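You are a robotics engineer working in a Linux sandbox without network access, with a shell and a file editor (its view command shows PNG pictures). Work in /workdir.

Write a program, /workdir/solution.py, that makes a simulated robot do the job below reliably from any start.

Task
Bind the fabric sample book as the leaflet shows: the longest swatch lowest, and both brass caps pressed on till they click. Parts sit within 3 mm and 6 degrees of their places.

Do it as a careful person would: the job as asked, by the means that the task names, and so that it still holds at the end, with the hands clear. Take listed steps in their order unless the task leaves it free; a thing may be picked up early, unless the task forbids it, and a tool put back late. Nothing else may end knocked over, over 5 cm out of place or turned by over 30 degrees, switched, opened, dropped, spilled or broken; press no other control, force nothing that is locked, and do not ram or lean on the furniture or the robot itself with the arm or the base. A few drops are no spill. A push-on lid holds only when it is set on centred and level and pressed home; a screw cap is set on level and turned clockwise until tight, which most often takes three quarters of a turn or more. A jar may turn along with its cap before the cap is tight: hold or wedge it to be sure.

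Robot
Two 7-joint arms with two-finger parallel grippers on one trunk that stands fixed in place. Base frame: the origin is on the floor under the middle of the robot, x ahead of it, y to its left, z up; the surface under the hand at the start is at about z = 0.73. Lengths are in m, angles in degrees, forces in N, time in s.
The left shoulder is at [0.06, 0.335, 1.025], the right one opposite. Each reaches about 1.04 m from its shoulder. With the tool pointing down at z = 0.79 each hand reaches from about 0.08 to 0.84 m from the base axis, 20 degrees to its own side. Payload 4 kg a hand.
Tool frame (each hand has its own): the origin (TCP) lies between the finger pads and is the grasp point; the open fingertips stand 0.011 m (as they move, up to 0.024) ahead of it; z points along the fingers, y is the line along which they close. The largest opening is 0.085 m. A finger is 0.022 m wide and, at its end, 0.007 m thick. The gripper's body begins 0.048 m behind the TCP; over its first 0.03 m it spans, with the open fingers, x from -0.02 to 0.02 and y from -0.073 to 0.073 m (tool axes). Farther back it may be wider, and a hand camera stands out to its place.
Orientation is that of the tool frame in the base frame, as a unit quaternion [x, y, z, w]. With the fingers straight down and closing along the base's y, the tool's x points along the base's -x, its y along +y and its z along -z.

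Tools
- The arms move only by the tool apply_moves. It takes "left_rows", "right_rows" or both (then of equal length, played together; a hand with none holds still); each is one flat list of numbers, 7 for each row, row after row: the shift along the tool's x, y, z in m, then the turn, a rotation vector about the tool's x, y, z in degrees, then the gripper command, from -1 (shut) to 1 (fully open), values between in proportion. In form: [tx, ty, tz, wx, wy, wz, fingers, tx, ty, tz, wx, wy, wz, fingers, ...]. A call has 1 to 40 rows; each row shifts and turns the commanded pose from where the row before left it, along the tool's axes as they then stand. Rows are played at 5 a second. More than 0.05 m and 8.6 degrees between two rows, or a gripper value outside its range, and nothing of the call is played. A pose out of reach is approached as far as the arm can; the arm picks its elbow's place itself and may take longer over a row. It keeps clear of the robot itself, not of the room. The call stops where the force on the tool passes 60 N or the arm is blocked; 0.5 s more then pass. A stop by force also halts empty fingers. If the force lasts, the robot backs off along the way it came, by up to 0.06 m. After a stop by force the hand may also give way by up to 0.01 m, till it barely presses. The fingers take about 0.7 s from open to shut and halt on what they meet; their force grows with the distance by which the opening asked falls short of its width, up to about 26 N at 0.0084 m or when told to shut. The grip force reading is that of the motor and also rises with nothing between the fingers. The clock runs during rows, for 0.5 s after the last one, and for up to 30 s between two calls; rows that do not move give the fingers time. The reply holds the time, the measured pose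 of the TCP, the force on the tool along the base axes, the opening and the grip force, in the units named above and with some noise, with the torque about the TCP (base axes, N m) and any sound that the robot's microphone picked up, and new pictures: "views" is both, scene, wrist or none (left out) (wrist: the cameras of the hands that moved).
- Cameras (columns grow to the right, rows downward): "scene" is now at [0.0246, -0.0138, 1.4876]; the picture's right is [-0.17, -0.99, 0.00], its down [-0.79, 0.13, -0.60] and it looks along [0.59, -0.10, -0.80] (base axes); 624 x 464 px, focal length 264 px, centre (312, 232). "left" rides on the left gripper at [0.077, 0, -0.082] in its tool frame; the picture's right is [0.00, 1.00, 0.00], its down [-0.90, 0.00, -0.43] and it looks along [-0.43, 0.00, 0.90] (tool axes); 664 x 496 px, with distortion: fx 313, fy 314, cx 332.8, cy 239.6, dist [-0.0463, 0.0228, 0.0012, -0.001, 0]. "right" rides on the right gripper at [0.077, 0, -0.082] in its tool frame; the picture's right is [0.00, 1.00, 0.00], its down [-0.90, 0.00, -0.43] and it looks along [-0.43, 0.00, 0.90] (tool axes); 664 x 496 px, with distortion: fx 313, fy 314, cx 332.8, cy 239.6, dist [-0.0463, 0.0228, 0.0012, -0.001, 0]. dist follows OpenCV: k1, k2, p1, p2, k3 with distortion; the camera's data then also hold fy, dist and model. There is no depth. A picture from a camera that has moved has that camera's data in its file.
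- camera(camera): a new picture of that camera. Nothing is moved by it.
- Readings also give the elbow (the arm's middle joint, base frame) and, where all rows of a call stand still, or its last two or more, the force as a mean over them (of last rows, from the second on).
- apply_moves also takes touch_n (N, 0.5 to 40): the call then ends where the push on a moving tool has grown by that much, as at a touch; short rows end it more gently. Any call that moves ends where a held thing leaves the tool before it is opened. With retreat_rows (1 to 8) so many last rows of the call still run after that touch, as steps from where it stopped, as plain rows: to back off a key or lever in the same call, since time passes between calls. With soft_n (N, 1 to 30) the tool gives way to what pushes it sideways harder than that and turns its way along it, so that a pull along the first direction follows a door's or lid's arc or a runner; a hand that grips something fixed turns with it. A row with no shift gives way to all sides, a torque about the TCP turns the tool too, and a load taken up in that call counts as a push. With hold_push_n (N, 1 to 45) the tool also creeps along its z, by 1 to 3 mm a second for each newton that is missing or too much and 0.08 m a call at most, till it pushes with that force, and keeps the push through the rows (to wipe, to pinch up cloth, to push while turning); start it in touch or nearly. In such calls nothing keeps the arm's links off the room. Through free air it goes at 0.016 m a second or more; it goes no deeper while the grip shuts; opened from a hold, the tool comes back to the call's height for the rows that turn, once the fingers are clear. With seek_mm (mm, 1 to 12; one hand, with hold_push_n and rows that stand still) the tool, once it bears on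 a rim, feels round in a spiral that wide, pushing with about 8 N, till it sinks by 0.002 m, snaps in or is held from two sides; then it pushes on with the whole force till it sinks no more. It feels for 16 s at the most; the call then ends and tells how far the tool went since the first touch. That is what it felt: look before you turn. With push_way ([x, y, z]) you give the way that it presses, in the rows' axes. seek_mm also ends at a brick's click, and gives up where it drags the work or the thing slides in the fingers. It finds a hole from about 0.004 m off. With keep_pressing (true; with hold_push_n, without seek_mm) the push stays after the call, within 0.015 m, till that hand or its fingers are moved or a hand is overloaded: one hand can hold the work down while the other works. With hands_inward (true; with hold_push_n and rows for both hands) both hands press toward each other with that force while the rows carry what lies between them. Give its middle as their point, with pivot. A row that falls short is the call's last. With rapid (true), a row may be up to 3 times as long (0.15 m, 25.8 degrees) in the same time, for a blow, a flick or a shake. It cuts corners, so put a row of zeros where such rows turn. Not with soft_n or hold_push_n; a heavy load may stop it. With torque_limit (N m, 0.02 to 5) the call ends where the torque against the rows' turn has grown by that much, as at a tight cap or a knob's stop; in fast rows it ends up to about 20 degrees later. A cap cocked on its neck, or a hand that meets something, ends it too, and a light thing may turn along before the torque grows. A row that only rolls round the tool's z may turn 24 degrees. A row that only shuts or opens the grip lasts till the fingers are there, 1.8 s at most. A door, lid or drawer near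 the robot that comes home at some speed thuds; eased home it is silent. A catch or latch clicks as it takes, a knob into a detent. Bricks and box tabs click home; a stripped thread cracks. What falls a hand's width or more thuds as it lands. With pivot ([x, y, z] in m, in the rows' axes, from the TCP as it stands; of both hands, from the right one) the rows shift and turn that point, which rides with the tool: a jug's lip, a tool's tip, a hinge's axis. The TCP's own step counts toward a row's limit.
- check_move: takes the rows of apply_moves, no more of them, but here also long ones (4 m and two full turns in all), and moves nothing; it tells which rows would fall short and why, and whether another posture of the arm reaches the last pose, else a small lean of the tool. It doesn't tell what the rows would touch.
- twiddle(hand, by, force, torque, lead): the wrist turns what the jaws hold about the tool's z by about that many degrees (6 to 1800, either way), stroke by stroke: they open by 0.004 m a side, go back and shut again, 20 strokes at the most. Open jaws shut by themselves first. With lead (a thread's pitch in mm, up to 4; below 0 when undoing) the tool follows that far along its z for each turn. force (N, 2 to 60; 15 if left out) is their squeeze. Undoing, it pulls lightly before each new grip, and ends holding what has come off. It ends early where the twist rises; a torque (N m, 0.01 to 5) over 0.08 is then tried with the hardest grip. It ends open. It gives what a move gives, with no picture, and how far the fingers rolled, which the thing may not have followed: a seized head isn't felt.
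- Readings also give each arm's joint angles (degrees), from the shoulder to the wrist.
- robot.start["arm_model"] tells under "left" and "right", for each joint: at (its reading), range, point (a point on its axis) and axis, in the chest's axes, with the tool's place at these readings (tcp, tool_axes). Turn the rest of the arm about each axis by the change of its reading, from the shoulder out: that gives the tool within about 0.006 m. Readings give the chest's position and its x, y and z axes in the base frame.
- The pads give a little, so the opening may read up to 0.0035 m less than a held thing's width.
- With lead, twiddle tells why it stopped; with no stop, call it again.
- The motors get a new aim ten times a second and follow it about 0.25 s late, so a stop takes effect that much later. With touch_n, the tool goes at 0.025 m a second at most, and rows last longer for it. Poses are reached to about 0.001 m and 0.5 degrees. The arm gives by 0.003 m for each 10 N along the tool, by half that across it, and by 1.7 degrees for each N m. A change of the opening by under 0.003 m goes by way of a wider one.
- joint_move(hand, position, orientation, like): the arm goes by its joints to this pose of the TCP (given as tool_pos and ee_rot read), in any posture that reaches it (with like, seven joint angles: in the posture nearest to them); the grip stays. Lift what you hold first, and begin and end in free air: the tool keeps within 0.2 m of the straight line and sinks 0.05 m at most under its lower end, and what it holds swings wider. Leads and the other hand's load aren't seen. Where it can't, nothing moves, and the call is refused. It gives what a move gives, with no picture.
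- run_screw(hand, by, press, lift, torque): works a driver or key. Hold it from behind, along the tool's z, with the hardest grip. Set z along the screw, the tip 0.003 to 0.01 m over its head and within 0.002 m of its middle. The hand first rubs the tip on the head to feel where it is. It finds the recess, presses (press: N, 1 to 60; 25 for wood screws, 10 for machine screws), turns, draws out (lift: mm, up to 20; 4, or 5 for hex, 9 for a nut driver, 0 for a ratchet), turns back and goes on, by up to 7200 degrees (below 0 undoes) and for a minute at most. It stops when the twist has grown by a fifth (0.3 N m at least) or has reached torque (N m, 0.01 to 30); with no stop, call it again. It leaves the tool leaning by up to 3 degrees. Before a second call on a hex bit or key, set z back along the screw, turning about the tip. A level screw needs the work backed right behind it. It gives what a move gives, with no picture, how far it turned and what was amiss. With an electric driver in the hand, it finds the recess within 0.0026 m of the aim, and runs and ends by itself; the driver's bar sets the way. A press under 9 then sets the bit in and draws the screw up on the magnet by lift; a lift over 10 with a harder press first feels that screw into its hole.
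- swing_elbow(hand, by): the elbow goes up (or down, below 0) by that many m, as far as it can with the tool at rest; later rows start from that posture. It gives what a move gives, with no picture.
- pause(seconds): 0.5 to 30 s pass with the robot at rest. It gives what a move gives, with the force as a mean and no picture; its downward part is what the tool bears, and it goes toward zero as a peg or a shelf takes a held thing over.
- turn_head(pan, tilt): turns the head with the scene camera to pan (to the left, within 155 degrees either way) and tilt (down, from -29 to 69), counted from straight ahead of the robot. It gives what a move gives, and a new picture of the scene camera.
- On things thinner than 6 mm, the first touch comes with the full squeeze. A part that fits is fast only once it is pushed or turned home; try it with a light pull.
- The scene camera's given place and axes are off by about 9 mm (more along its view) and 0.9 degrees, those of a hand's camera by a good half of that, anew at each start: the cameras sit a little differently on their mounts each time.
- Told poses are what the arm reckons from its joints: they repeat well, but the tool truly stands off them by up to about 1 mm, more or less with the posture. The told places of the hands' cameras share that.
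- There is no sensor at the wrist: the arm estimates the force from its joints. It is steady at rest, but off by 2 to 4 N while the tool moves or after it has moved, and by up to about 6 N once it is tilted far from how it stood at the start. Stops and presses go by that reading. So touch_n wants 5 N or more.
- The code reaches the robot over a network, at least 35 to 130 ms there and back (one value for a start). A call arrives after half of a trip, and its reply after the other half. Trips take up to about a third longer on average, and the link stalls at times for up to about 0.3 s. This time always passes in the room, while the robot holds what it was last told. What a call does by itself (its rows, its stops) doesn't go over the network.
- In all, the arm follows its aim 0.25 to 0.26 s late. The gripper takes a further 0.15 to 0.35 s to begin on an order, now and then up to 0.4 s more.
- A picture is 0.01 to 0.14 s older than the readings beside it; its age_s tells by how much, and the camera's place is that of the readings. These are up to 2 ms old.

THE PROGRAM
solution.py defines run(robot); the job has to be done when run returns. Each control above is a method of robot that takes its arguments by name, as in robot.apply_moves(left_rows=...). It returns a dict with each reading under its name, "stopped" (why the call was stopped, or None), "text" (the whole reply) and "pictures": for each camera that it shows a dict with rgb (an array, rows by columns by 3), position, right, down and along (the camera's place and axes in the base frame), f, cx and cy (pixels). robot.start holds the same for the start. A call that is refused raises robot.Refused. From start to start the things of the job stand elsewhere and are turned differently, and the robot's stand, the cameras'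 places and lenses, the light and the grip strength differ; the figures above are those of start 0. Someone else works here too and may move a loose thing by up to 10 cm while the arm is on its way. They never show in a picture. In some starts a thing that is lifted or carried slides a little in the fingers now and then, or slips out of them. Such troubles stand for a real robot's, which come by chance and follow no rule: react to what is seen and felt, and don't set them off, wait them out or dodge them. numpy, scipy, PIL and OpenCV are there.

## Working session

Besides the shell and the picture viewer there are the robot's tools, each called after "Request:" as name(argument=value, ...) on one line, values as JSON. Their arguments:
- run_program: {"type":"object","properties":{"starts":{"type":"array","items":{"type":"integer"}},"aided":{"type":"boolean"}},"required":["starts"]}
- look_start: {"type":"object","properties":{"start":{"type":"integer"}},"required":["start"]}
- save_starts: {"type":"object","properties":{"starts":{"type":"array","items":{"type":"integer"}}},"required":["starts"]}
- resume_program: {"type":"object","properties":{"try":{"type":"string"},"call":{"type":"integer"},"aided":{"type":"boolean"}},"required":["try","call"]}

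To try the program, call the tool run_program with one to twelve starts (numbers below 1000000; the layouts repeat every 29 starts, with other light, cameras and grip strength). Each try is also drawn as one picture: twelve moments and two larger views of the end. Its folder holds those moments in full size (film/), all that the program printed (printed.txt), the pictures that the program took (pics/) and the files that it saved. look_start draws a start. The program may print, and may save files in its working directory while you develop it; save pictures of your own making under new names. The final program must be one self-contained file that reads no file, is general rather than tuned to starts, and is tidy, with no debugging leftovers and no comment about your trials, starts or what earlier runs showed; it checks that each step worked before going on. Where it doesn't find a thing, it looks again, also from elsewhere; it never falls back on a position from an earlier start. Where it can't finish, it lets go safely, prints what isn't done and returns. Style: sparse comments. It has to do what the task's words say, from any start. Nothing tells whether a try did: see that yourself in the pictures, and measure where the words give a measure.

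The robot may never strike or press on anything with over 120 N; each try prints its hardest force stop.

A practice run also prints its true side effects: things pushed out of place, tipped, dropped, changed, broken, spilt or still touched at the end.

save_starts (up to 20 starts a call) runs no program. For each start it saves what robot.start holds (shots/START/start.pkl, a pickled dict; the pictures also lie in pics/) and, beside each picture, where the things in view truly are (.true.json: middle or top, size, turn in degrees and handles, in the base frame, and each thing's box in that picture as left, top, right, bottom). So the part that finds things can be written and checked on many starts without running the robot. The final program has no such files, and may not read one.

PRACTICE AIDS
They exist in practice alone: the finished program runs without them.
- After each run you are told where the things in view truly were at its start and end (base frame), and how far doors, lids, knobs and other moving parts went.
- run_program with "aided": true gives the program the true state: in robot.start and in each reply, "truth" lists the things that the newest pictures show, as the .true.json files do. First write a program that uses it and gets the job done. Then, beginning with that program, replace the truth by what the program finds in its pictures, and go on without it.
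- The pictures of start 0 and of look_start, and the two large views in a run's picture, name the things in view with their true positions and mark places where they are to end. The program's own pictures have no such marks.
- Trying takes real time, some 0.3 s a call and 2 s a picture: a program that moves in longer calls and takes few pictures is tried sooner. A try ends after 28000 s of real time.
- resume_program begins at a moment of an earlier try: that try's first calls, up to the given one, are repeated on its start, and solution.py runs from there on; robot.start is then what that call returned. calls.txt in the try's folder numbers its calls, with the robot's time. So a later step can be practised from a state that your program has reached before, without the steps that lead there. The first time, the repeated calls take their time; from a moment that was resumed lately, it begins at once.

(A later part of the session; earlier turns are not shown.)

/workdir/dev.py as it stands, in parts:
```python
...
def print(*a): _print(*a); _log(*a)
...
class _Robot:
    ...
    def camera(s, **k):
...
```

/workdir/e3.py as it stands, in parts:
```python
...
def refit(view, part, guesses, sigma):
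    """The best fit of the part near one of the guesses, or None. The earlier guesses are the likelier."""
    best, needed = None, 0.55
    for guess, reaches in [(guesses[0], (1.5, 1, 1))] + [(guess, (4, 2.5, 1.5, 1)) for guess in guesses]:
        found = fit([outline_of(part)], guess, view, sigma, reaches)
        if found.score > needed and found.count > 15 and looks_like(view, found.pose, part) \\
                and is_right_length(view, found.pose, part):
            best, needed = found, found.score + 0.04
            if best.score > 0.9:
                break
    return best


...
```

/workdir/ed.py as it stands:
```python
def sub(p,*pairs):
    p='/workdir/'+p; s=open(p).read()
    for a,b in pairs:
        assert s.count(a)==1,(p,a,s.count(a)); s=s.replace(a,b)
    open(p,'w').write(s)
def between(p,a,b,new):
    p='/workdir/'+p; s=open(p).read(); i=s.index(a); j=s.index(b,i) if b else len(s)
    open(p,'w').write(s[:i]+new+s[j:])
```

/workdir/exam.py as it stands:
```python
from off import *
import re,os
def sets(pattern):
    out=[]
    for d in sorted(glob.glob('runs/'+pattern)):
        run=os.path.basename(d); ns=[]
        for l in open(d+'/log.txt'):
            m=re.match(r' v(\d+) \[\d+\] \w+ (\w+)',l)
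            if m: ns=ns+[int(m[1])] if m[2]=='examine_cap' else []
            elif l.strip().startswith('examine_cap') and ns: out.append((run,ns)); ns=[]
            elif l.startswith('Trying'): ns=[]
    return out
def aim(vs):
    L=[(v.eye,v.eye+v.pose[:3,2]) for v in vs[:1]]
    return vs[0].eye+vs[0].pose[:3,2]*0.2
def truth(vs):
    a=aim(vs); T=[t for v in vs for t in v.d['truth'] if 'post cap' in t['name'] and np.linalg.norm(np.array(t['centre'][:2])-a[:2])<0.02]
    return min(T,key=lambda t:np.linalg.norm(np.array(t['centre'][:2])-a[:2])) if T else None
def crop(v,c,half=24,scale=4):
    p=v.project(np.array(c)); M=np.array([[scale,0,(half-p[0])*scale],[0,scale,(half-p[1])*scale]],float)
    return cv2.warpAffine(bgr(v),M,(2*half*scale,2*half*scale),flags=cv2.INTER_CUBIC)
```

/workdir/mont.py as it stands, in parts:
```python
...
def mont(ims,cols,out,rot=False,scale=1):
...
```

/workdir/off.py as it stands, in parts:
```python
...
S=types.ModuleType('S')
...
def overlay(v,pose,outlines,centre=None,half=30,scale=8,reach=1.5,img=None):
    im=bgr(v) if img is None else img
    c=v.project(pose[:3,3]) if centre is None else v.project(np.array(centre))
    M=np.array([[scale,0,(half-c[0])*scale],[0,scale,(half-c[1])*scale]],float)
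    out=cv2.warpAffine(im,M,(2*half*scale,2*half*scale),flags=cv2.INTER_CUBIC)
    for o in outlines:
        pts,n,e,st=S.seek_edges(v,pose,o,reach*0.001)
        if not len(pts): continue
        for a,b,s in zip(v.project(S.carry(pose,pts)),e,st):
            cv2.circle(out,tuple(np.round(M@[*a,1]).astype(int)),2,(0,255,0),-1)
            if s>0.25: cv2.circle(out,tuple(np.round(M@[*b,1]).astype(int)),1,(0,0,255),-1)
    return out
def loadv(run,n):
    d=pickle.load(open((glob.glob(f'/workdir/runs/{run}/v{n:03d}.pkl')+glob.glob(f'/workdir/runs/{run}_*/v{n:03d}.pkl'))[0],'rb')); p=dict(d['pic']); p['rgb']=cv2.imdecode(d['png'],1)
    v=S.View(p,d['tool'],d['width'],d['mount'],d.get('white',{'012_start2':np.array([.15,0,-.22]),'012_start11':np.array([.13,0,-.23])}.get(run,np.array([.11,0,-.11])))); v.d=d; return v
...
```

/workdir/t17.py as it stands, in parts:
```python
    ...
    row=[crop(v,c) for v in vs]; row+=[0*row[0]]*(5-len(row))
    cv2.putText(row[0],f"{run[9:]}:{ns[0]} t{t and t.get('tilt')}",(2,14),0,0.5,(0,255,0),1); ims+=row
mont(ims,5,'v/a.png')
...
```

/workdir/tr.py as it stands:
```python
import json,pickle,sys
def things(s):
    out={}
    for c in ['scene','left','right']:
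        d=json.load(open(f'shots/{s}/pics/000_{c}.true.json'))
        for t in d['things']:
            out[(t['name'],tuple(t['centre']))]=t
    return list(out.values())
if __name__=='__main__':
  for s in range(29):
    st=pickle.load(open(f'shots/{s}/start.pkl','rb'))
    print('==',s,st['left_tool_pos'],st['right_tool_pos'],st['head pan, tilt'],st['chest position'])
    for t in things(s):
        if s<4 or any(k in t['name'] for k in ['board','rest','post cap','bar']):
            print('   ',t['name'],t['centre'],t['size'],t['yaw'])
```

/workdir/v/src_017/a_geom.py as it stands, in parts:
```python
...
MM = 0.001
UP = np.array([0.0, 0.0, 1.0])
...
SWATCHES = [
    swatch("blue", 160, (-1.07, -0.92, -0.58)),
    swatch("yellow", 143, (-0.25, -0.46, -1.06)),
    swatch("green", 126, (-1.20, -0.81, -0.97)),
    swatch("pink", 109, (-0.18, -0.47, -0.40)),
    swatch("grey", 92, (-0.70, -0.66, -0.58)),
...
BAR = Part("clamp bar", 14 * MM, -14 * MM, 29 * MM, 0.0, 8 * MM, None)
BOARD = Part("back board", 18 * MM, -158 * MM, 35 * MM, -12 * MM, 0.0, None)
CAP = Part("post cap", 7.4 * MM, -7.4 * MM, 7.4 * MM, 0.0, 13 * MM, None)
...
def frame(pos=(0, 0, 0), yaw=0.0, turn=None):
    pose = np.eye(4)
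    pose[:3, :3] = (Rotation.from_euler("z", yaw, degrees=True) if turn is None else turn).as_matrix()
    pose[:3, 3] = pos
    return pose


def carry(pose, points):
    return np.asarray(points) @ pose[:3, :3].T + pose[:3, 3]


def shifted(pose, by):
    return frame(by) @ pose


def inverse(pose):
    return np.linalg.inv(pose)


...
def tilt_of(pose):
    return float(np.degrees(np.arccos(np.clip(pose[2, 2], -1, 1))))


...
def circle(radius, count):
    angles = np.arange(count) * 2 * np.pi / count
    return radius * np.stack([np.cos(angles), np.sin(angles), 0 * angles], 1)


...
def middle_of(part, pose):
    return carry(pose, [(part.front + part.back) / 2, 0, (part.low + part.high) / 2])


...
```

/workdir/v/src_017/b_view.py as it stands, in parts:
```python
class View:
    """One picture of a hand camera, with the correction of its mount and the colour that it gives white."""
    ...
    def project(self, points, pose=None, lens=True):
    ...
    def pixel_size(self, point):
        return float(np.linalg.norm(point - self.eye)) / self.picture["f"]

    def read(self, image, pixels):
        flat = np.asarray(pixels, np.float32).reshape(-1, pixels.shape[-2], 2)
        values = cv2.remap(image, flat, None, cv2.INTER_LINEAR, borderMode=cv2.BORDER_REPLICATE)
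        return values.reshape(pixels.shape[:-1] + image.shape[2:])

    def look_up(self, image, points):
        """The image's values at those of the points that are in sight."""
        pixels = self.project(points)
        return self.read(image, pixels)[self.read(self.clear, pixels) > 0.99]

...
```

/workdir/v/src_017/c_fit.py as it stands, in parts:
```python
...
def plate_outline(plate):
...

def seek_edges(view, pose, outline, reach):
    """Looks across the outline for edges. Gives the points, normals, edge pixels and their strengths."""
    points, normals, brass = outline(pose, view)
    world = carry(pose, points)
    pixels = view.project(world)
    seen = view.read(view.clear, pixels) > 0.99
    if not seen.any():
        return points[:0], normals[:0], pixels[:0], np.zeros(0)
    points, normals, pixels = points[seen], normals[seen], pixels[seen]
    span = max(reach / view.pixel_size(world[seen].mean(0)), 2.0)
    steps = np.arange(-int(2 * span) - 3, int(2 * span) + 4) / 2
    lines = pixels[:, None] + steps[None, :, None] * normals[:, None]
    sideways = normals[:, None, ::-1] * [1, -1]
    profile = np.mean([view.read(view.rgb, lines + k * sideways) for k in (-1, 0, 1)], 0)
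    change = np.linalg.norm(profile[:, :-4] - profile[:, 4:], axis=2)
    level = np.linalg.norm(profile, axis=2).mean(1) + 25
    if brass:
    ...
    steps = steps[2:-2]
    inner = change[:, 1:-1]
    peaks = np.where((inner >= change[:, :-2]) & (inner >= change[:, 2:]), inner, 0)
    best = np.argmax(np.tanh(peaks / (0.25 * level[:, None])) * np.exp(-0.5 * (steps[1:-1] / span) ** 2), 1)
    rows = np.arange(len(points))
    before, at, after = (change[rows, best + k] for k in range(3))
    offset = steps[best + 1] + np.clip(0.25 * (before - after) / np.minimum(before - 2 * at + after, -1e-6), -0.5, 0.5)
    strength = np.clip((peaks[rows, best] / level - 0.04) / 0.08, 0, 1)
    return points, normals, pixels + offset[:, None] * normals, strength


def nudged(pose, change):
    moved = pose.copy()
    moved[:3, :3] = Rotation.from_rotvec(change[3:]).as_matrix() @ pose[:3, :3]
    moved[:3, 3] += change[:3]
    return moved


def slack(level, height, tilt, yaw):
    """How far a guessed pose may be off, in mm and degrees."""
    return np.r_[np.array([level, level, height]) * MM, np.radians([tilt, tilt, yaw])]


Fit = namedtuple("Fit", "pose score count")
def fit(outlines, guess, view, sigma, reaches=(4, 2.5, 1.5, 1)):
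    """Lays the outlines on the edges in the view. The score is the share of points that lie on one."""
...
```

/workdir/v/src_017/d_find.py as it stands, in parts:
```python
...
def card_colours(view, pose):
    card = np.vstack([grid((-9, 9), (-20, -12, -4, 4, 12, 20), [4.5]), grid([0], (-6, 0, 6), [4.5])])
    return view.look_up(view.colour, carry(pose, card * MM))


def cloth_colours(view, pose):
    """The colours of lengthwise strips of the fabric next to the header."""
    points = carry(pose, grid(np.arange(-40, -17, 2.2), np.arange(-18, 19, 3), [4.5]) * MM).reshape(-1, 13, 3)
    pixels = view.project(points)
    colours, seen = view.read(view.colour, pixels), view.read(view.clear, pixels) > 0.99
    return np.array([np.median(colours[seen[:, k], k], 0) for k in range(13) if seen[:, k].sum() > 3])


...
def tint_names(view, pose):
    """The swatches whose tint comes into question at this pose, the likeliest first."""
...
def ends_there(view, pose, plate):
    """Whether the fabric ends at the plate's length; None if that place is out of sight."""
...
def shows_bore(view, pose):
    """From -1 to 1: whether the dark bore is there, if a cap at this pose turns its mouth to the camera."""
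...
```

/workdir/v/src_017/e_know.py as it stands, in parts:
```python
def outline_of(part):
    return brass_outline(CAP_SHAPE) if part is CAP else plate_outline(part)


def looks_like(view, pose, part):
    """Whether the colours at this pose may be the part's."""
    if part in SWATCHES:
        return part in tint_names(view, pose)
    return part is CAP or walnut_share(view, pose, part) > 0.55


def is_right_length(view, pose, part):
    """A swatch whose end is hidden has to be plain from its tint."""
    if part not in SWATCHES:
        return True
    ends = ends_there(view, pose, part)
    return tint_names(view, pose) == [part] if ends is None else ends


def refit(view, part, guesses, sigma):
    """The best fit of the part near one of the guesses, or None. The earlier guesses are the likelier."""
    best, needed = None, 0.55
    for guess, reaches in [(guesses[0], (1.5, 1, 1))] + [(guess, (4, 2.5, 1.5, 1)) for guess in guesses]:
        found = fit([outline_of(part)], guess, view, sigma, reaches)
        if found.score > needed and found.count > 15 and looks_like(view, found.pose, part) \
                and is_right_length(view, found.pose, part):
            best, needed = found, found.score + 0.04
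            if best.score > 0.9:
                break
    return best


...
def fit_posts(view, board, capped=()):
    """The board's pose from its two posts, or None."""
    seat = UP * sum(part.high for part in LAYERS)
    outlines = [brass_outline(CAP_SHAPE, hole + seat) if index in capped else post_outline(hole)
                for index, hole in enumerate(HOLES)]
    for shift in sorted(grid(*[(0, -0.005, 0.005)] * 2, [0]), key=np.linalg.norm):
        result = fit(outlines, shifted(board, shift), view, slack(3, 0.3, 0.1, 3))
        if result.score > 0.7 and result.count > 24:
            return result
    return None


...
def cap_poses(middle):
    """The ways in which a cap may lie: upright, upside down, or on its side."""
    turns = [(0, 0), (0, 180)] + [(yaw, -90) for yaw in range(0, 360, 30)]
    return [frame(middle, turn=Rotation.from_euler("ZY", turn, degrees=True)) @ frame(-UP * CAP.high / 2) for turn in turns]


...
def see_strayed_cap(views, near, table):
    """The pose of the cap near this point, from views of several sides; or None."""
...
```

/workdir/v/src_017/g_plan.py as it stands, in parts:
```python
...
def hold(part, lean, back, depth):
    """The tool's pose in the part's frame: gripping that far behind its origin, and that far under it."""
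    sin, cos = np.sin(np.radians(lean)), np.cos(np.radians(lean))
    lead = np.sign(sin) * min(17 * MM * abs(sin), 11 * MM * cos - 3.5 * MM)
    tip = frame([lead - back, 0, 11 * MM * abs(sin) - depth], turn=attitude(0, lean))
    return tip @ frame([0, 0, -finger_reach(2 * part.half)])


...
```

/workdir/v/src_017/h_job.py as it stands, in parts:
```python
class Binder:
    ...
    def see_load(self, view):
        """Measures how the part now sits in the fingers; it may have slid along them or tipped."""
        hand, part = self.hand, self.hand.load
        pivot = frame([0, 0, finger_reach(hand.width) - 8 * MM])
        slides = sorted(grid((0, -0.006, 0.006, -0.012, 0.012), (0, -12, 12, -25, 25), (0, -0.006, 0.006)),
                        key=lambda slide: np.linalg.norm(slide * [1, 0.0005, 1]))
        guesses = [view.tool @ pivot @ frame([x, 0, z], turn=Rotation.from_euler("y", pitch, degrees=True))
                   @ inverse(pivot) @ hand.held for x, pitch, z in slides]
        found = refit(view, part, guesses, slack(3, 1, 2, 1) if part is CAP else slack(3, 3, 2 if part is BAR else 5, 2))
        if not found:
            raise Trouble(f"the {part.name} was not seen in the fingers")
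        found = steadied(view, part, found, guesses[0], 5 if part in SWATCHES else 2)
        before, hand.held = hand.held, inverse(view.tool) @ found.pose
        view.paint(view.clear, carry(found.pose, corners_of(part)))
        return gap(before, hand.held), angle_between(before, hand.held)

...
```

```bash
cd /workdir && python - <<'E'
import cv2
from mont import mont
ims=[cv2.imread(f'runs/017_start101/pics/{n}_right.png') for n in ('053','061','068','076')]
mont(ims,2,'v/a.png')
E
cat mont.py; cat log.sh short.sh
```

```text
import cv2,numpy as np,sys,glob
def mont(ims,cols,out,rot=False,scale=1):
    ims=[cv2.imread(i) if isinstance(i,str) else i for i in ims]
    if rot: ims=[cv2.rotate(i,cv2.ROTATE_180) for i in ims]
    if scale!=1: ims=[cv2.resize(i,None,fx=scale,fy=scale,interpolation=cv2.INTER_CUBIC if scale>1 else cv2.INTER_AREA) for i in ims]
    h=max(i.shape[0] for i in ims);w=max(i.shape[1] for i in ims)
    ims=[cv2.copyMakeBorder(i,0,h-i.shape[0],0,w-i.shape[1],0) for i in ims]
    while len(ims)%cols: ims.append(np.zeros_like(ims[0]))
    cv2.imwrite(out,np.vstack([np.hstack(ims[i:i+cols]) for i in range(0,len(ims),cols)]))
#!/bin/bash
d=$(ls -d /workdir/runs/$1 /workdir/runs/$1_* 2>/dev/null | head -1)
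sed -e 's/stopped in row [0-9]* ([a-z]* hand): //; s/the force on the tool changed by as much as was asked[^[]*/TOUCH /; s/; the commanded pose[^[]*/ /' $d/log.txt | cut -c1-${2:-170}
#!/bin/bash
for d in /workdir/runs/$1_start*; do echo "== $(basename $d): $(tail -1 $d/printed.txt) | $(grep -E 'adopt' $d/log.txt | sed -E 's/.*table ([0-9.]+).*/\1/' | tr '\n' ' ')"; grep -E "MOVED.*(board|rest|bobbin)|JOINT|push |missed|While" $d/log.txt | cut -c1-150 | head -${2:-6}; done
```

View /workdir/v/a.png

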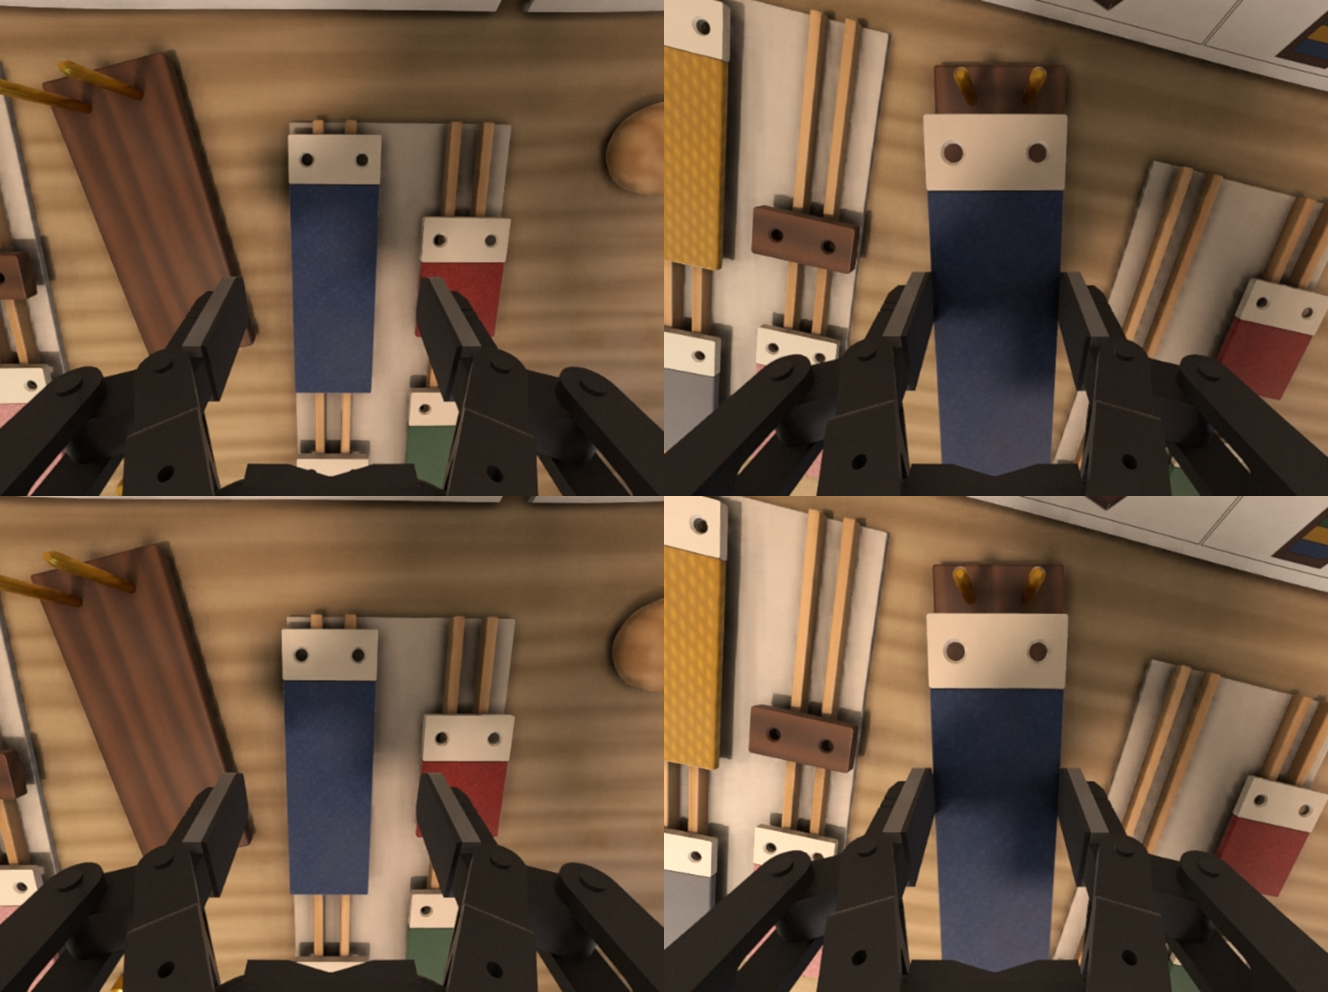

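```bash
cd /workdir && cat runs/017_start101/pics/061_right.json | head -c 900; cat > t18.py <<'E'
from off import *
def picview(run,name,width=0.055):
    j=json.load(open(f'runs/{run}/pics/{name}.json')); p=dict(j); p['rgb']=cv2.imread(f'runs/{run}/pics/{name}.png')[:,:,::-1]
    ax=np.array([p['right'],p['down'],p['along']]).T
    cam=S.frame(p['position'],turn=Rotation.from_matrix(ax))
    rel=S.frame([0.077,0,-0.082],turn=Rotation.from_matrix(np.array([[0,1,0],[-.9,0,-.43],[-.43,0,.9]]).T))
    return S.View(p,cam@S.inverse(rel),width,np.ones(6)*1e-9,np.array([.11,0,-.11]))
if __name__=='__main__':
  for n in ('061_right','076_right'):
    v=picview('017_start101',n)
    g=v.tool@S.inverse(S.hold(S.SWATCHES[0],20,0.015,0.003))
    for lean in (20,27,34):
        g=v.tool@S.inverse(S.hold(S.SWATCHES[0],lean,0.015,0.003))
        f=S.fit([S.outline_of(S.SWATCHES[0])],g,v,S.slack(3,3,5,2))
        card,cloth=S.card_colours(v,f.pose),S.cloth_colours(v,f.pose)
        print(n,lean,round(f.score,2),f.count,[p.name for p in S.tint_names(v,f.pose)],S.ends_there(v,f.pose,S.SWATCHES[0]),np.round(np.median(cloth,0)-np.median(card,0),2))
E
python t18.py
```

```text
{"position": [0.7681, -0.0076, 0.9198], "right": [0.2243, -0.9745, -0.0058], "down": [-0.9496, -0.2199, 0.2232], "along": [-0.2187, -0.0445, -0.9748], "f": 313.0, "cx": 332.8, "cy": 239.6, "fy": 314.0, "dist": [-0.0463, 0.0228, 0.0012, -0.001, 0], "model": "radial", "age_s": 0.036}061_right 20 0.42 84 ['pink swatch', 'grey swatch'] None [0.5  0.46 0.43]
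061_right 27 0.39 84 ['pink swatch', 'grey swatch'] None [0.5  0.46 0.43]
061_right 34 0.39 84 ['pink swatch', 'grey swatch'] None [0.51 0.45 0.43]
076_right 20 0.35 85 ['pink swatch', 'grey swatch'] None [0.48 0.45 0.4 ]
076_right 27 0.36 86 ['pink swatch', 'grey swatch'] None [0.47 0.42 0.4 ]
076_right 34 0.4 86 ['pink swatch', 'grey swatch'] None [0.47 0.42 0.4 ]
```

```bash
cd /workdir && cat > t19.py <<'E'
from t18 import *
for n in ('061_right','076_right'):
    v=picview('017_start101',n)
    F=[]
    for back in np.arange(15,90,5):
        g=v.tool@S.inverse(S.hold(S.SWATCHES[0],13,back/1000,0.003))
        F.append((S.fit([S.outline_of(S.SWATCHES[0])],g,v,S.slack(3,3,5,2)),back))
    f,back=max(F,key=lambda x:x[0].score)
    card,cloth=S.card_colours(v,f.pose),S.cloth_colours(v,f.pose)
    print(n,back,round(f.score,2),f.count,[p.name for p in S.tint_names(v,f.pose)],S.ends_there(v,f.pose,S.SWATCHES[0]),np.round(np.median(cloth,0)-np.median(card,0),2))
E
python t19.py
```

```text
061_right 60 1.0 102 ['blue swatch', 'teal swatch'] None [-1.64 -1.39 -0.96]
076_right 60 1.0 103 ['blue swatch', 'teal swatch'] None [-1.58 -1.34 -0.9 ]
```

```bash
cd /workdir && cat ed.py && python - <<'E'
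from exam import *
for run,ns in sets('016_*')+sets('015_*'):
    vs=[loadv(run,n) for n in ns]; t=truth(vs)
    print(run,ns,t and {k:t[k] for k in t if k in('centre','yaw','tilt','size')})
E
grep -n "fit(" src/*.py | grep -v refit | cut -c1-170
```

```text
def sub(p,*pairs):
    p='/workdir/'+p; s=open(p).read()
    for a,b in pairs:
        assert s.count(a)==1,(p,a,s.count(a)); s=s.replace(a,b)
    open(p,'w').write(s)
def between(p,a,b,new):
    p='/workdir/'+p; s=open(p).read(); i=s.index(a); j=s.index(b,i) if b else len(s)
    open(p,'w').write(s[:i]+new+s[j:])
016_start30 [50, 51, 52] {'centre': [0.759, -0.01, 0.736], 'size': [0.015, 0.015, 0.013], 'yaw': 110.0, 'tilt': 0}
016_start30 [55, 56, 57, 58, 59] {'centre': [0.661, -0.049, 0.78], 'size': [0.015, 0.015, 0.013], 'yaw': 97.0, 'tilt': 0}
016_start30 [65, 66, 67, 68, 69] {'centre': [0.481, -0.086, 0.736], 'size': [0.015, 0.015, 0.013], 'yaw': -135.0, 'tilt': 0}
016_start30 [73, 74, 75, 76, 77] {'centre': [0.649, -0.074, 0.78], 'size': [0.015, 0.015, 0.013], 'yaw': -78.0, 'tilt': 180}
016_start30 [80, 81, 82, 83, 84] {'centre': [0.655, -0.079, 0.78], 'size': [0.015, 0.015, 0.013], 'yaw': -68.0, 'tilt': 180}
016_start30 [90, 91, 92, 93, 94] {'centre': [0.666, -0.072, 0.78], 'size': [0.015, 0.015, 0.013], 'yaw': -153.0, 'tilt': 0}
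016_start4 [56, 57, 58, 59] {'centre': [0.654, -0.254, 0.736], 'size': [0.015, 0.015, 0.013], 'yaw': -112.0, 'tilt': 0}
016_start4 [62, 63, 64, 65] {'centre': [0.59, -0.253, 0.736], 'size': [0.015, 0.015, 0.013], 'yaw': 13.0, 'tilt': 0}
016_start4 [68, 69, 70, 71, 72] {'centre': [0.615, -0.066, 0.748], 'size': [0.015, 0.015, 0.013], 'yaw': 70.0, 'tilt': 0}
016_start4 [81, 82, 83, 84, 85] None
016_start4 [87, 88, 89, 90] {'centre': [0.654, -0.254, 0.736], 'size': [0.015, 0.015, 0.013], 'yaw': -93.0, 'tilt': 0}
016_start4 [93, 94, 95, 96, 97] {'centre': [0.619, -0.016, 0.78], 'size': [0.015, 0.015, 0.013], 'yaw': -99.0, 'tilt': 0}
016_start4 [100, 101, 102, 103, 104] {'centre': [0.615, -0.018, 0.78], 'size': [0.015, 0.015, 0.013], 'yaw': -110.0, 'tilt': 0}
016_start4 [114, 115, 116, 117, 118] {'centre': [0.628, 0.006, 0.781], 'size': [0.015, 0.015, 0.013], 'yaw': 94.0, 'tilt': 88}
016_start4 [119, 120, 121, 122] {'centre': [0.595, -0.257, 0.736], 'size': [0.015, 0.015, 0.013], 'yaw': 49.0, 'tilt': 0}
016_start60 [53, 54, 55, 56, 57] {'centre': [0.497, -0.058, 0.736], 'size': [0.015, 0.015, 0.013], 'yaw': 171.0, 'tilt': 0}
016_start60 [60, 61, 62, 63, 64] {'centre': [0.618, -0.036, 0.773], 'size': [0.015, 0.015, 0.013], 'yaw': 167.0, 'tilt': 21}
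016_start60 [67, 68, 69, 70] {'centre': [0.664, -0.032, 0.78], 'size': [0.015, 0.015, 0.013], 'yaw': 173.0, 'tilt': 0}
016_start60 [75, 76, 77, 78] {'centre': [0.596, 0.167, 0.736], 'size': [0.015, 0.015, 0.013], 'yaw': 0.0, 'tilt': 0}
016_start60 [82, 83, 84, 85, 86] None
016_start60 [87, 88, 89, 90] {'centre': [0.596, 0.146, 0.738], 'size': [0.015, 0.015, 0.013], 'yaw': -1.0, 'tilt': 149}
016_start60 [91, 92, 93, 94] {'centre': [0.589, 0.169, 0.736], 'size': [0.015, 0.015, 0.013], 'yaw': 75.0, 'tilt': 180}
016_start60 [95, 96, 97, 98] {'centre': [0.596, 0.17, 0.737], 'size': [0.015, 0.015, 0.013], 'yaw': 93.0, 'tilt': 90}
016_start60 [99, 100, 101, 102] {'centre': [0.593, 0.166, 0.736], 'size': [0.015, 0.015, 0.013], 'yaw': 79.0, 'tilt': 180}
016_start60 [103, 104, 105, 106] {'centre': [0.597, 0.169, 0.737], 'size': [0.015, 0.015, 0.013], 'yaw': 93.0, 'tilt': 88}
016_start60 [107, 108, 109, 110] {'centre': [0.593, 0.166, 0.736], 'size': [0.015, 0.015, 0.013], 'yaw': 80.0, 'tilt': 180}
016_start60 [111, 112, 113, 114] {'centre': [0.596, 0.17, 0.737], 'size': [0.015, 0.015, 0.013], 'yaw': 91.0, 'tilt': 90}
016_start60 [116, 117, 118, 119] {'centre': [0.6, 0.167, 0.736], 'size': [0.015, 0.015, 0.013], 'yaw': 133.0, 'tilt': 0}
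016_start60 [123, 124, 125, 126, 127] {'centre': [0.677, -0.06, 0.788], 'size': [0.015, 0.015, 0.013], 'yaw': 140.0, 'tilt': 0}
016_start90 [57, 58, 59, 60] {'centre': [0.439, 0.003, 0.736], 'size': [0.015, 0.015, 0.013], 'yaw': -156.0, 'tilt': 0}
016_start90 [63, 64, 65] {'centre': [0.705, 0.068, 0.78], 'size': [0.015, 0.015, 0.013], 'yaw': -160.0, 'tilt': 0}
016_start90 [66, 67, 68, 69, 70] {'centre': [0.521, 0.039, 0.736], 'size': [0.015, 0.015, 0.013], 'yaw': -38.0, 'tilt': 0}
016_start90 [73, 74, 75] {'centre': [0.705, 0.068, 0.78], 'size': [0.015, 0.015, 0.013], 'yaw': -160.0, 'tilt': 0}
016_start90 [80, 81] None
016_start90 [83, 84, 85, 86, 87] None
016_start90 [89, 90, 91, 92, 93] None
016_start90 [94, 95, 96, 97, 98] None
016_start90 [100, 101, 102, 103, 104] {'centre': [0.52, 0.039, 0.736], 'size': [0.015, 0.015, 0.013], 'yaw': -49.0, 'tilt': 0}
016_start90 [107, 108] None
016_start90 [110, 111, 112, 113, 114] {'centre': [0.589, 0.037, 0.753], 'size': [0.015, 0.015, 0.013], 'yaw': -34.0, 'tilt': 0}
016_start90 [117, 118, 119, 120, 121] None
016_start90 [124, 125] None
016_start90 [126, 127, 128, 129, 130] None
016_start90 [132, 133] None
016_start90 [134, 135, 136, 137, 138] None
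016_start90 [139, 140, 141, 142, 143] {'centre': [0.601, 0.037, 0.753], 'size': [0.015, 0.015, 0.013], 'yaw': -42.0, 'tilt': 0}
src/c_fit.py:104:def fit(outlines, guess, view, sigma, reaches=(4, 2.5, 1.5, 1)):
src/e_know.py:24:        found = fit([outline_of(part)], guess, view, sigma, reaches)
src/e_know.py:48:    rough = sorted((fit([outline_of(part)], pose, view, sigma, (4, 2)) for pose in guesses), key=lambda result: -result.score)
src/e_know.py:79:        result = fit(outlines, shifted(board, shift), view, slack(3, 0.3, 0.1, 3))
src/e_know.py:90:            result = fit([plate_outline(BOARD)], guess, view, slack(3, 1, 0.3, 2))
src/e_know.py:140:        fits = [fit([outline_of(CAP)], pose, view, slack(1, 0.3, 1, 10), (2, 1.2, 1)) for view in views]
src/e_know.py:149:    steady = fit([outline_of(part)], likely, view, slack(3, 0.02, tilt, 2), (2.5, 1.5, 1))
src/h_job.py:408:    def misfit(self, view, part):
src/h_job.py:424:        rise = self.misfit(view, part)
```

```bash
cd /workdir && python - <<'E'
from ed import *
between('src/c_fit.py','def seek_edges(','    points, normals, brass = outline','''Edges = namedtuple("Edges", "view points normals pixels strength brass")


def seek_edges(view, pose, outline, reach):
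    """Looks across the outline for edges; None if it is out of sight."""
''')
sub('src/c_fit.py',
("        return points[:0], normals[:0], pixels[:0], np.zeros(0)\n","        return None\n"),
("    return points, normals, pixels + offset[:, None] * normals, strength\n","    return Edges(view, points, normals, pixels + offset[:, None] * normals, strength, brass)\n"))
between('src/c_fit.py','def fit(outlines',None,'''def misses_at(edges, pose):
    return ((edges.view.project(carry(pose, edges.points)) - edges.pixels) * edges.normals).sum(1)


def support_at(edges, pose):
    """For each point of an outline, how well the picture bears it out."""
    view, pixel = edges.view, edges.view.pixel_size(pose[:3, 3])
    near = np.abs(misses_at(edges, pose)) < max((0.9 if edges.brass else 0.6) * MM / pixel, 1.0)
    support = near * (edges.strength > 0.25)
    if not edges.brass:
        return support
    # Brass in its own shadow has no edge in brightness, but still one in colour.
    across = np.array([-2.0, -1.0, 2.0])[:, None, None] * max(MM / pixel, 1.3) * edges.normals
    values = view.read(view.brass, view.project(carry(pose, edges.points)) + across)
    return np.maximum(support, 0.6 * (values[:2].max(0) - values[2] > 0.2))


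def fit(outlines, guess, views, sigma, reaches=(4, 2.5, 1.5, 1)):
    """Lays the outlines on the edges in the views. The score is the share of points that lie on one."""
    change = np.zeros(6)
    for reach in reaches:
        trials = [nudged(guess, change + 1e-5 * axis) for axis in np.eye(7, 6)]
        found = [seek_edges(view, trials[6], outline, reach * MM) for view in views for outline in outlines]
        found = [edges for edges in found if edges]
        if sum(len(edges.points) for edges in found) < 8:
            return Fit(guess, 0.0, 0)
        strength = np.concatenate([edges.strength for edges in found])
        misses = np.hstack([[misses_at(edges, trial) for trial in trials] for edges in found])
        miss, slope = misses[6], (misses[:6] - misses[6]).T / 1e-5
        pixel, step = views[0].pixel_size(trials[6][:3, 3]), np.zeros(6)
        for share in (1.0, 0.6, 0.4, 0.3, 0.3):
            scale = max(share * reach * MM / pixel, 0.6)
            weight = strength / (1 + ((miss + slope @ step) / scale) ** 2) ** 2
            step = -np.linalg.solve(slope.T @ (weight[:, None] * slope) + np.diag(sigma ** -2.0),
                                    slope.T @ (weight * miss) + change / sigma ** 2)
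        change = change + step
    pose = nudged(guess, change)
    return Fit(pose, float(np.concatenate([support_at(edges, pose) for edges in found]).mean()), len(strength))


''')
sub('src/e_know.py',
("fit([outline_of(part)], guess, view, sigma, reaches)","fit([outline_of(part)], guess, [view], sigma, reaches)"),
("fit([outline_of(part)], pose, view, sigma, (4, 2))","fit([outline_of(part)], pose, [view], sigma, (4, 2))"),
("fit(outlines, shifted(board, shift), view,","fit(outlines, shifted(board, shift), [view],"),
("fit([plate_outline(BOARD)], guess, view,","fit([plate_outline(BOARD)], guess, [view],"),
("fit([outline_of(CAP)], pose, view,","fit([outline_of(CAP)], pose, [view],"),
("fit([outline_of(part)], likely, view,","fit([outline_of(part)], likely, [view],"),
('''def refit(view, part, guesses, sigma):
    """The best fit of the part near one of the guesses, or None. The earlier guesses are the likelier."""''',
'''def refit(view, part, guesses, sigma, known=False):
    """The best fit of the part near one of the guesses, or None. The earlier guesses are the likelier."""'''),
('''        if found.score > needed and found.count > 15 and looks_like(view, found.pose, part) \\
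                and is_right_length(view, found.pose, part):''',
'''        if found.score > needed and found.count > 15 \\
                and (known or looks_like(view, found.pose, part) and is_right_length(view, found.pose, part)):'''))
sub('src/h_job.py',("        found = refit(view, part, guesses, slack(3, 1, 2, 1) if part is CAP else slack(3, 3, 2 if part is BAR else 5, 2))\n",
"        sigma = slack(3, 1, 2, 1) if part is CAP else slack(3, 3, 2 if part is BAR else 5, 2)\n        found = refit(view, part, guesses, sigma, known=part in SWATCHES)\n"))
sub('off.py',("        pts,n,e,st=S.seek_edges(v,pose,o,reach*0.001)\n        if not len(pts): continue","        E=S.seek_edges(v,pose,o,reach*0.001)\n        if not E: continue\n        _,pts,n,e,st,_=E"))
E
cat > t20.py <<'E'
from exam import *
import time
ims=[]
for run,ns in (('016_start30',range(73,78)),('016_start30',range(90,95)),('016_start60',range(95,99)),('016_start60',range(103,107)),('016_start4',range(114,119)),('016_start90',range(83,88)),('016_start60',range(87,91))):
    vs=[loadv(run,n) for n in ns]; t=truth(vs); c=t['centre'] if t else [.6114,.072,.751]
    row=[crop(v,c,22,5) for v in vs]; row+=[0*row[0]]*(5-len(row))
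    cv2.putText(row[0],f"{run[9:]}:{ns[0]} t{t and t.get('tilt')}",(2,14),0,0.5,(0,255,0),1); ims+=row
mont(ims,5,'v/a.png')
E
python t20.py
```

```text
(no output)
```

View /workdir/v/a.png

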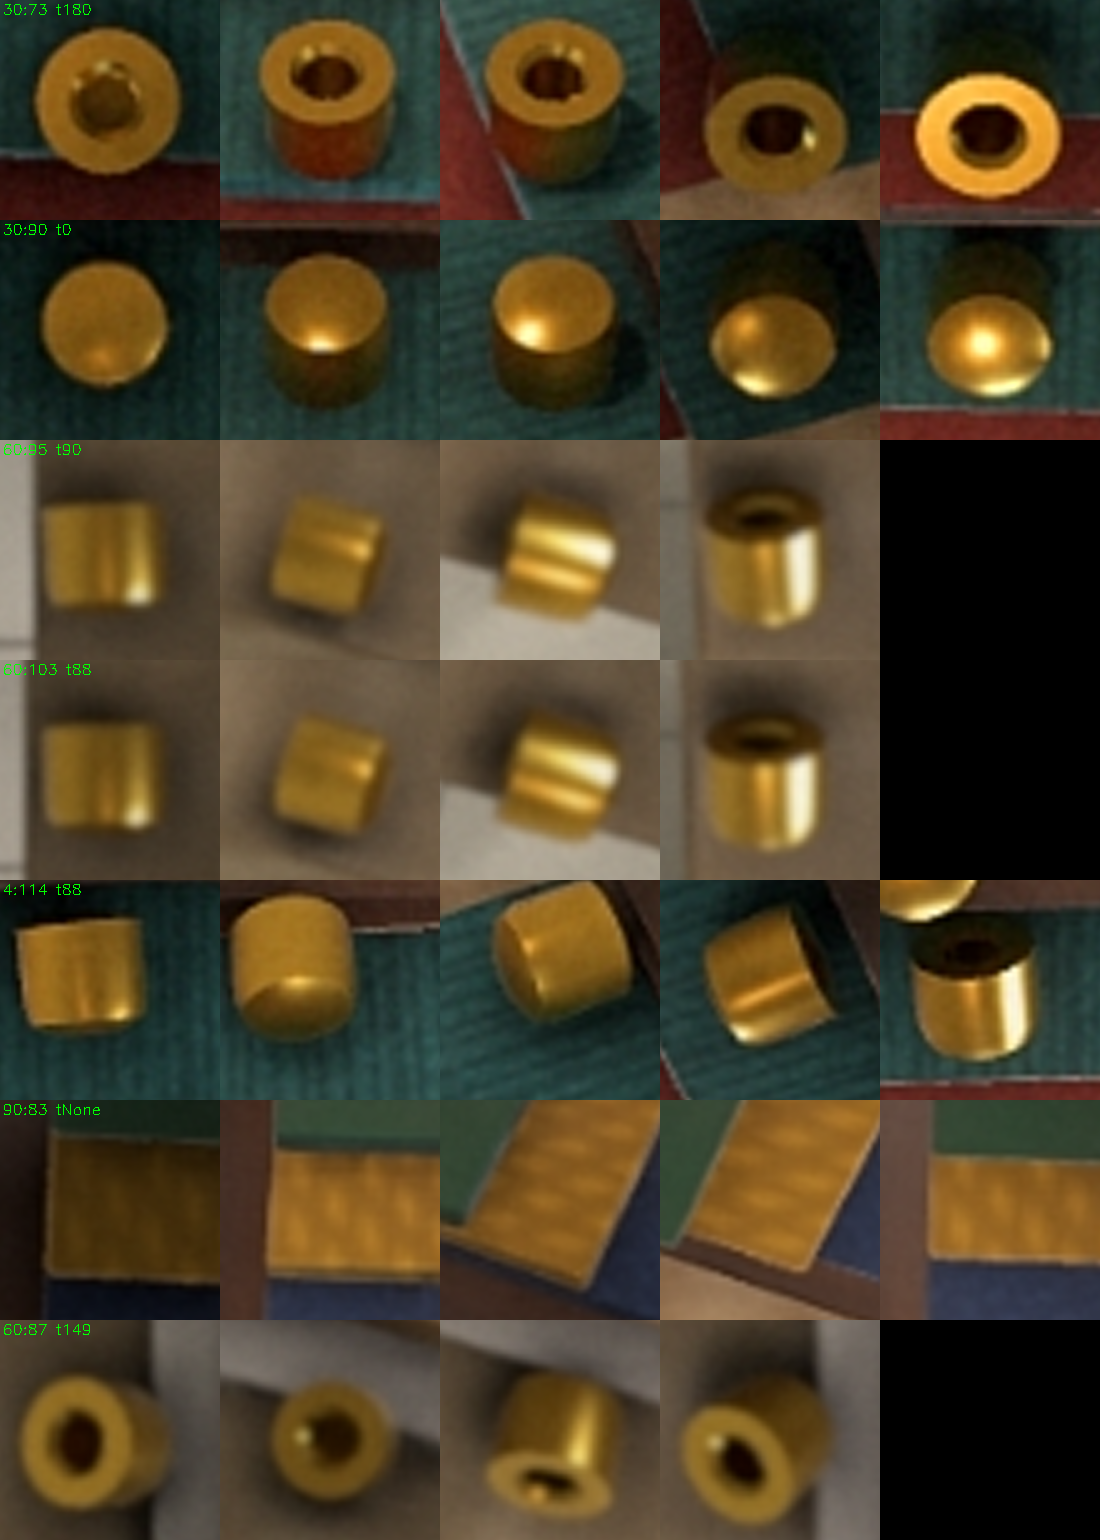

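```bash
cd /workdir && python - <<'E'
from ed import *
between('src/e_know.py','    ranked = []\n    for pose in cap_poses(middle):','def steadied','''    fits = [fit([outline_of(CAP)], pose, views, slack(3, 4, 8, 10), (2.5, 1.5, 1, 1))
            for sunk in (0, 4 * MM) for pose in cap_poses(middle - UP * sunk)]
    best = max(fits, key=lambda found: found.score + 0.2 * np.mean([shows_bore(view, found.pose) for view in views]))
    return best


''')
between('src/d_find.py','def shows_bore','def cap_guesses','''def shows_bore(view, pose):
    """From -1 to 1: whether the dark bore is there, if a cap at this pose turns its mouth to the camera."""
    facing = -pose[:3, 2] @ (view.eye - pose[:3, 3]) / np.linalg.norm(view.eye - pose[:3, 3])
    bore, rim = (view.look_up(view.colour, carry(pose, circle(radius * MM, 12))) for radius in (1.6, 5.5))
    if facing < 0.3 or min(len(bore), len(rim)) < 9:
        return 0.0
    return float(np.clip((np.percentile(rim[:, 0], 25) - np.percentile(bore[:, 0], 25)) / 0.12 - 1, -1, 1))


''')
E
cat > t21.py <<'E'
from exam import *
import time
for run,ns in sets(sys.argv[1] if len(sys.argv)>1 else '016_*'):
    vs=[loadv(run,n) for n in ns]; t=truth(vs); t0=time.time()
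    near=aim(vs)
    f=S.see_strayed_cap(vs,near,vs[0].d['table'])
    s=f"{run[4:]}:{ns[0]} n{len(ns)} "
    if t: s+=f"true tilt {t['tilt']:3} yaw {t['yaw']:5.0f} "
    else: s+="true none               "
    if f is not None:
        P=f.pose if hasattr(f,'pose') else f; m=S.middle_of(S.CAP,P)
        gl=max([np.ptp(np.percentile(c.mean(1),(5,95))) for c in [v.look_up(v.colour,S.carry(P,np.vstack([S.circle(r*.001,12)+S.UP*z*.001 for r in (0,2,4,5.5) for z in (3,6,9,11)]))) for v in vs] if len(c)])
        s+=f"| tilt {S.tilt_of(P):3.0f} mouth {np.degrees(np.arctan2(-P[1,2],-P[0,2])):4.0f} score {getattr(f,'score',0):.2f} gloss {gl:.2f} bore {np.round([S.shows_bore(v,P) for v in vs],1)} err {np.round((m-t['centre'])*1000,1) if t else np.round(m*1000)}"
    print(s,f"{time.time()-t0:.1f}s")
E
python t21.py
```

```text
start30:50 n3 true tilt   0 yaw   110 | tilt   2 mouth   35 score 0.91 gloss 1.39 bore [0. 0. 0.] err [-0.  2. -2.] 0.7s
start30:55 n5 true tilt   0 yaw    97 | tilt   2 mouth -143 score 1.00 gloss 1.92 bore [0. 0. 0. 0. 0.] err [-0.1  0.5 -0.1] 1.7s
start30:65 n5 true tilt   0 yaw  -135 | tilt   5 mouth  -33 score 0.93 gloss 1.63 bore [0. 0. 0. 0. 0.] err [0.5 1.  0. ] 0.8s
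start30:73 n5 true tilt 180 yaw   -78 | tilt 178 mouth    8 score 0.98 gloss 2.11 bore [1. 1. 1. 1. 1.] err [0.4 0.2 0.1] 1.5s
start30:80 n5 true tilt 180 yaw   -68 | tilt 178 mouth   20 score 0.99 gloss 2.22 bore [1. 1. 1. 1. 1.] err [0.4 0.1 0.2] 1.4s
start30:90 n5 true tilt   0 yaw  -153 | tilt   1 mouth -154 score 1.00 gloss 2.00 bore [0. 0. 0. 0. 0.] err [ 0.7  0.4 -0.4] 1.6s
start4:56 n4 true tilt   0 yaw  -112 | tilt   7 mouth  134 score 0.93 gloss 0.92 bore [0. 0. 0. 0.] err [ 0.4  0.2 -1.2] 0.4s
start4:62 n4 true tilt   0 yaw    13 | tilt   4 mouth   58 score 0.95 gloss 0.77 bore [0. 0. 0. 0.] err [ 1.7 -0.3 -2. ] 0.5s
start4:68 n5 true tilt   0 yaw    70 | tilt   6 mouth  128 score 0.84 gloss 0.71 bore [0. 0. 0. 0. 0.] err [ 2.2  1.1 -2.8] 1.2s
start4:81 n5 true none                0.8s
start4:87 n4 true tilt   0 yaw   -93 | tilt   5 mouth -172 score 0.93 gloss 0.77 bore [0. 0. 0. 0.] err [2.3 1.5 1.3] 0.4s
start4:93 n5 true tilt   0 yaw   -99 | tilt   3 mouth  104 score 0.91 gloss 1.59 bore [0. 0. 0. 0. 0.] err [0.8 3.5 1.9] 1.3s
start4:100 n5 true tilt   0 yaw  -110 | tilt   1 mouth -154 score 0.92 gloss 1.38 bore [0. 0. 0. 0. 0.] err [0.9 4.  1.9] 1.2s
start4:114 n5 true tilt  88 yaw    94 | tilt  93 mouth  -92 score 0.81 gloss 1.52 bore [ 0.  0. -1.  0.  0.] err [2.4 4.5 3. ] 1.4s
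start4:119 n4 true tilt   0 yaw    49 | tilt   3 mouth  -33 score 0.93 gloss 0.80 bore [0. 0. 0. 0.] err [2.6 2.  0.8] 0.4s
start60:53 n5 true tilt   0 yaw   171 | tilt   2 mouth  -72 score 0.99 gloss 1.01 bore [0. 0. 0. 0. 0.] err [-2.2  0.5  0.2] 0.6s
start60:60 n5 true tilt  21 yaw   167 | tilt  16 mouth    4 score 0.94 gloss 1.19 bore [0. 0. 0. 0. 0.] err [-1.   0.2 -0.1] 1.4s
start60:67 n4 true tilt   0 yaw   173 | tilt   2 mouth  -47 score 0.99 gloss 0.95 bore [0. 0. 0. 0.] err [-0.9 -0.1 -0.4] 1.2s
start60:75 n4 true tilt   0 yaw     0 | tilt   2 mouth  116 score 0.99 gloss 1.33 bore [0. 0. 0. 0.] err [-1.1  0.2  0.3] 0.4s
start60:82 n5 true none                0.7s
start60:87 n4 true tilt 149 yaw    -1 | tilt 158 mouth   85 score 0.95 gloss 1.47 bore [1. 1. 1. 1.] err [-1.6  1.2 -0.6] 0.5s
start60:91 n4 true tilt 180 yaw    75 | tilt 176 mouth   34 score 0.94 gloss 1.89 bore [1. 1. 1. 1.] err [-1.4  0.8  0.7] 0.4s
start60:95 n4 true tilt  90 yaw    93 | tilt  92 mouth    3 score 0.85 gloss 1.73 bore [0. 0. 0. 1.] err [-0.8  0.1  0.7] 0.5s
start60:99 n4 true tilt 180 yaw    79 | tilt 176 mouth   59 score 0.93 gloss 1.97 bore [1. 1. 1. 1.] err [-2.1  0.4  0.6] 0.4s
start60:103 n4 true tilt  88 yaw    93 | tilt  91 mouth    1 score 0.86 gloss 1.73 bore [0. 0. 0. 1.] err [-1.   0.3  1.5] 0.4s
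start60:107 n4 true tilt 180 yaw    80 | tilt 176 mouth   10 score 0.95 gloss 1.81 bore [1. 1. 1. 1.] err [-1.5  0.3  0.8] 0.3s
start60:111 n4 true tilt  90 yaw    91 | tilt  90 mouth    0 score 0.86 gloss 1.81 bore [0. 0. 0. 1.] err [-1.9 -0.3  0.4] 0.5s
start60:116 n4 true tilt   0 yaw   133 | tilt   3 mouth   28 score 0.95 gloss 1.23 bore [0. 0. 0. 0.] err [-2.1  0.3  0.7] 0.4s
start60:123 n5 true tilt   0 yaw   140 | tilt   1 mouth   16 score 0.94 gloss 1.31 bore [0. 0. 0. 0. 0.] err [-1.1  0.  -0.4] 1.2s
start90:57 n4 true tilt   0 yaw  -156 | tilt   3 mouth -171 score 0.93 gloss 1.48 bore [0. 0. 0. 0.] err [ 0.9  0.3 -0.1] 0.5s
start90:63 n3 true tilt   0 yaw  -160  0.8s
start90:66 n5 true tilt   0 yaw   -38 | tilt   0 mouth  180 score 0.94 gloss 1.48 bore [0. 0. 0. 0. 0.] err [ 1.1  0.  -0. ] 0.7s
start90:73 n3 true tilt   0 yaw  -160 | tilt   2 mouth   21 score 0.98 gloss 1.42 bore [0. 0. 0.] err [ 0.8  0.4 -0.4] 1.0s
start90:80 n2 true none                0.2s
start90:83 n5 true none               | tilt  92 mouth  -85 score 0.66 gloss 0.23 bore [ 0.  0.  0. -1.  0.] err [611.  72. 749.] 1.2s
start90:89 n5 true none                0.9s
start90:94 n5 true none                0.7s
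start90:100 n5 true tilt   0 yaw   -49 | tilt   3 mouth  134 score 0.97 gloss 1.52 bore [0. 0. 0. 0. 0.] err [0.5 0.4 0.3] 0.6s
start90:107 n2 true none                0.2s
start90:110 n5 true tilt   0 yaw   -34 | tilt   1 mouth   46 score 0.98 gloss 1.82 bore [0. 0. 0. 0. 0.] err [ 0.9 -0.1 -0.2] 0.7s
start90:117 n5 true none               | tilt  96 mouth  -92 score 0.67 gloss 0.19 bore [ 0.   0.   0.  -0.9  0. ] err [611.  72. 750.] 1.2s
start90:124 n2 true none                0.2s
start90:126 n5 true none               | tilt  93 mouth  -93 score 0.72 gloss 0.21 bore [ 0.  0.  0. -1.  0.] err [625.  73. 751.] 1.2s
start90:132 n2 true none                0.2s
start90:134 n5 true none                1.0s
start90:139 n5 true tilt   0 yaw   -42 | tilt   3 mouth  -69 score 0.97 gloss 1.83 bore [0. 0. 0. 0. 0.] err [ 0.6  0.4 -0.3] 1.0s
```

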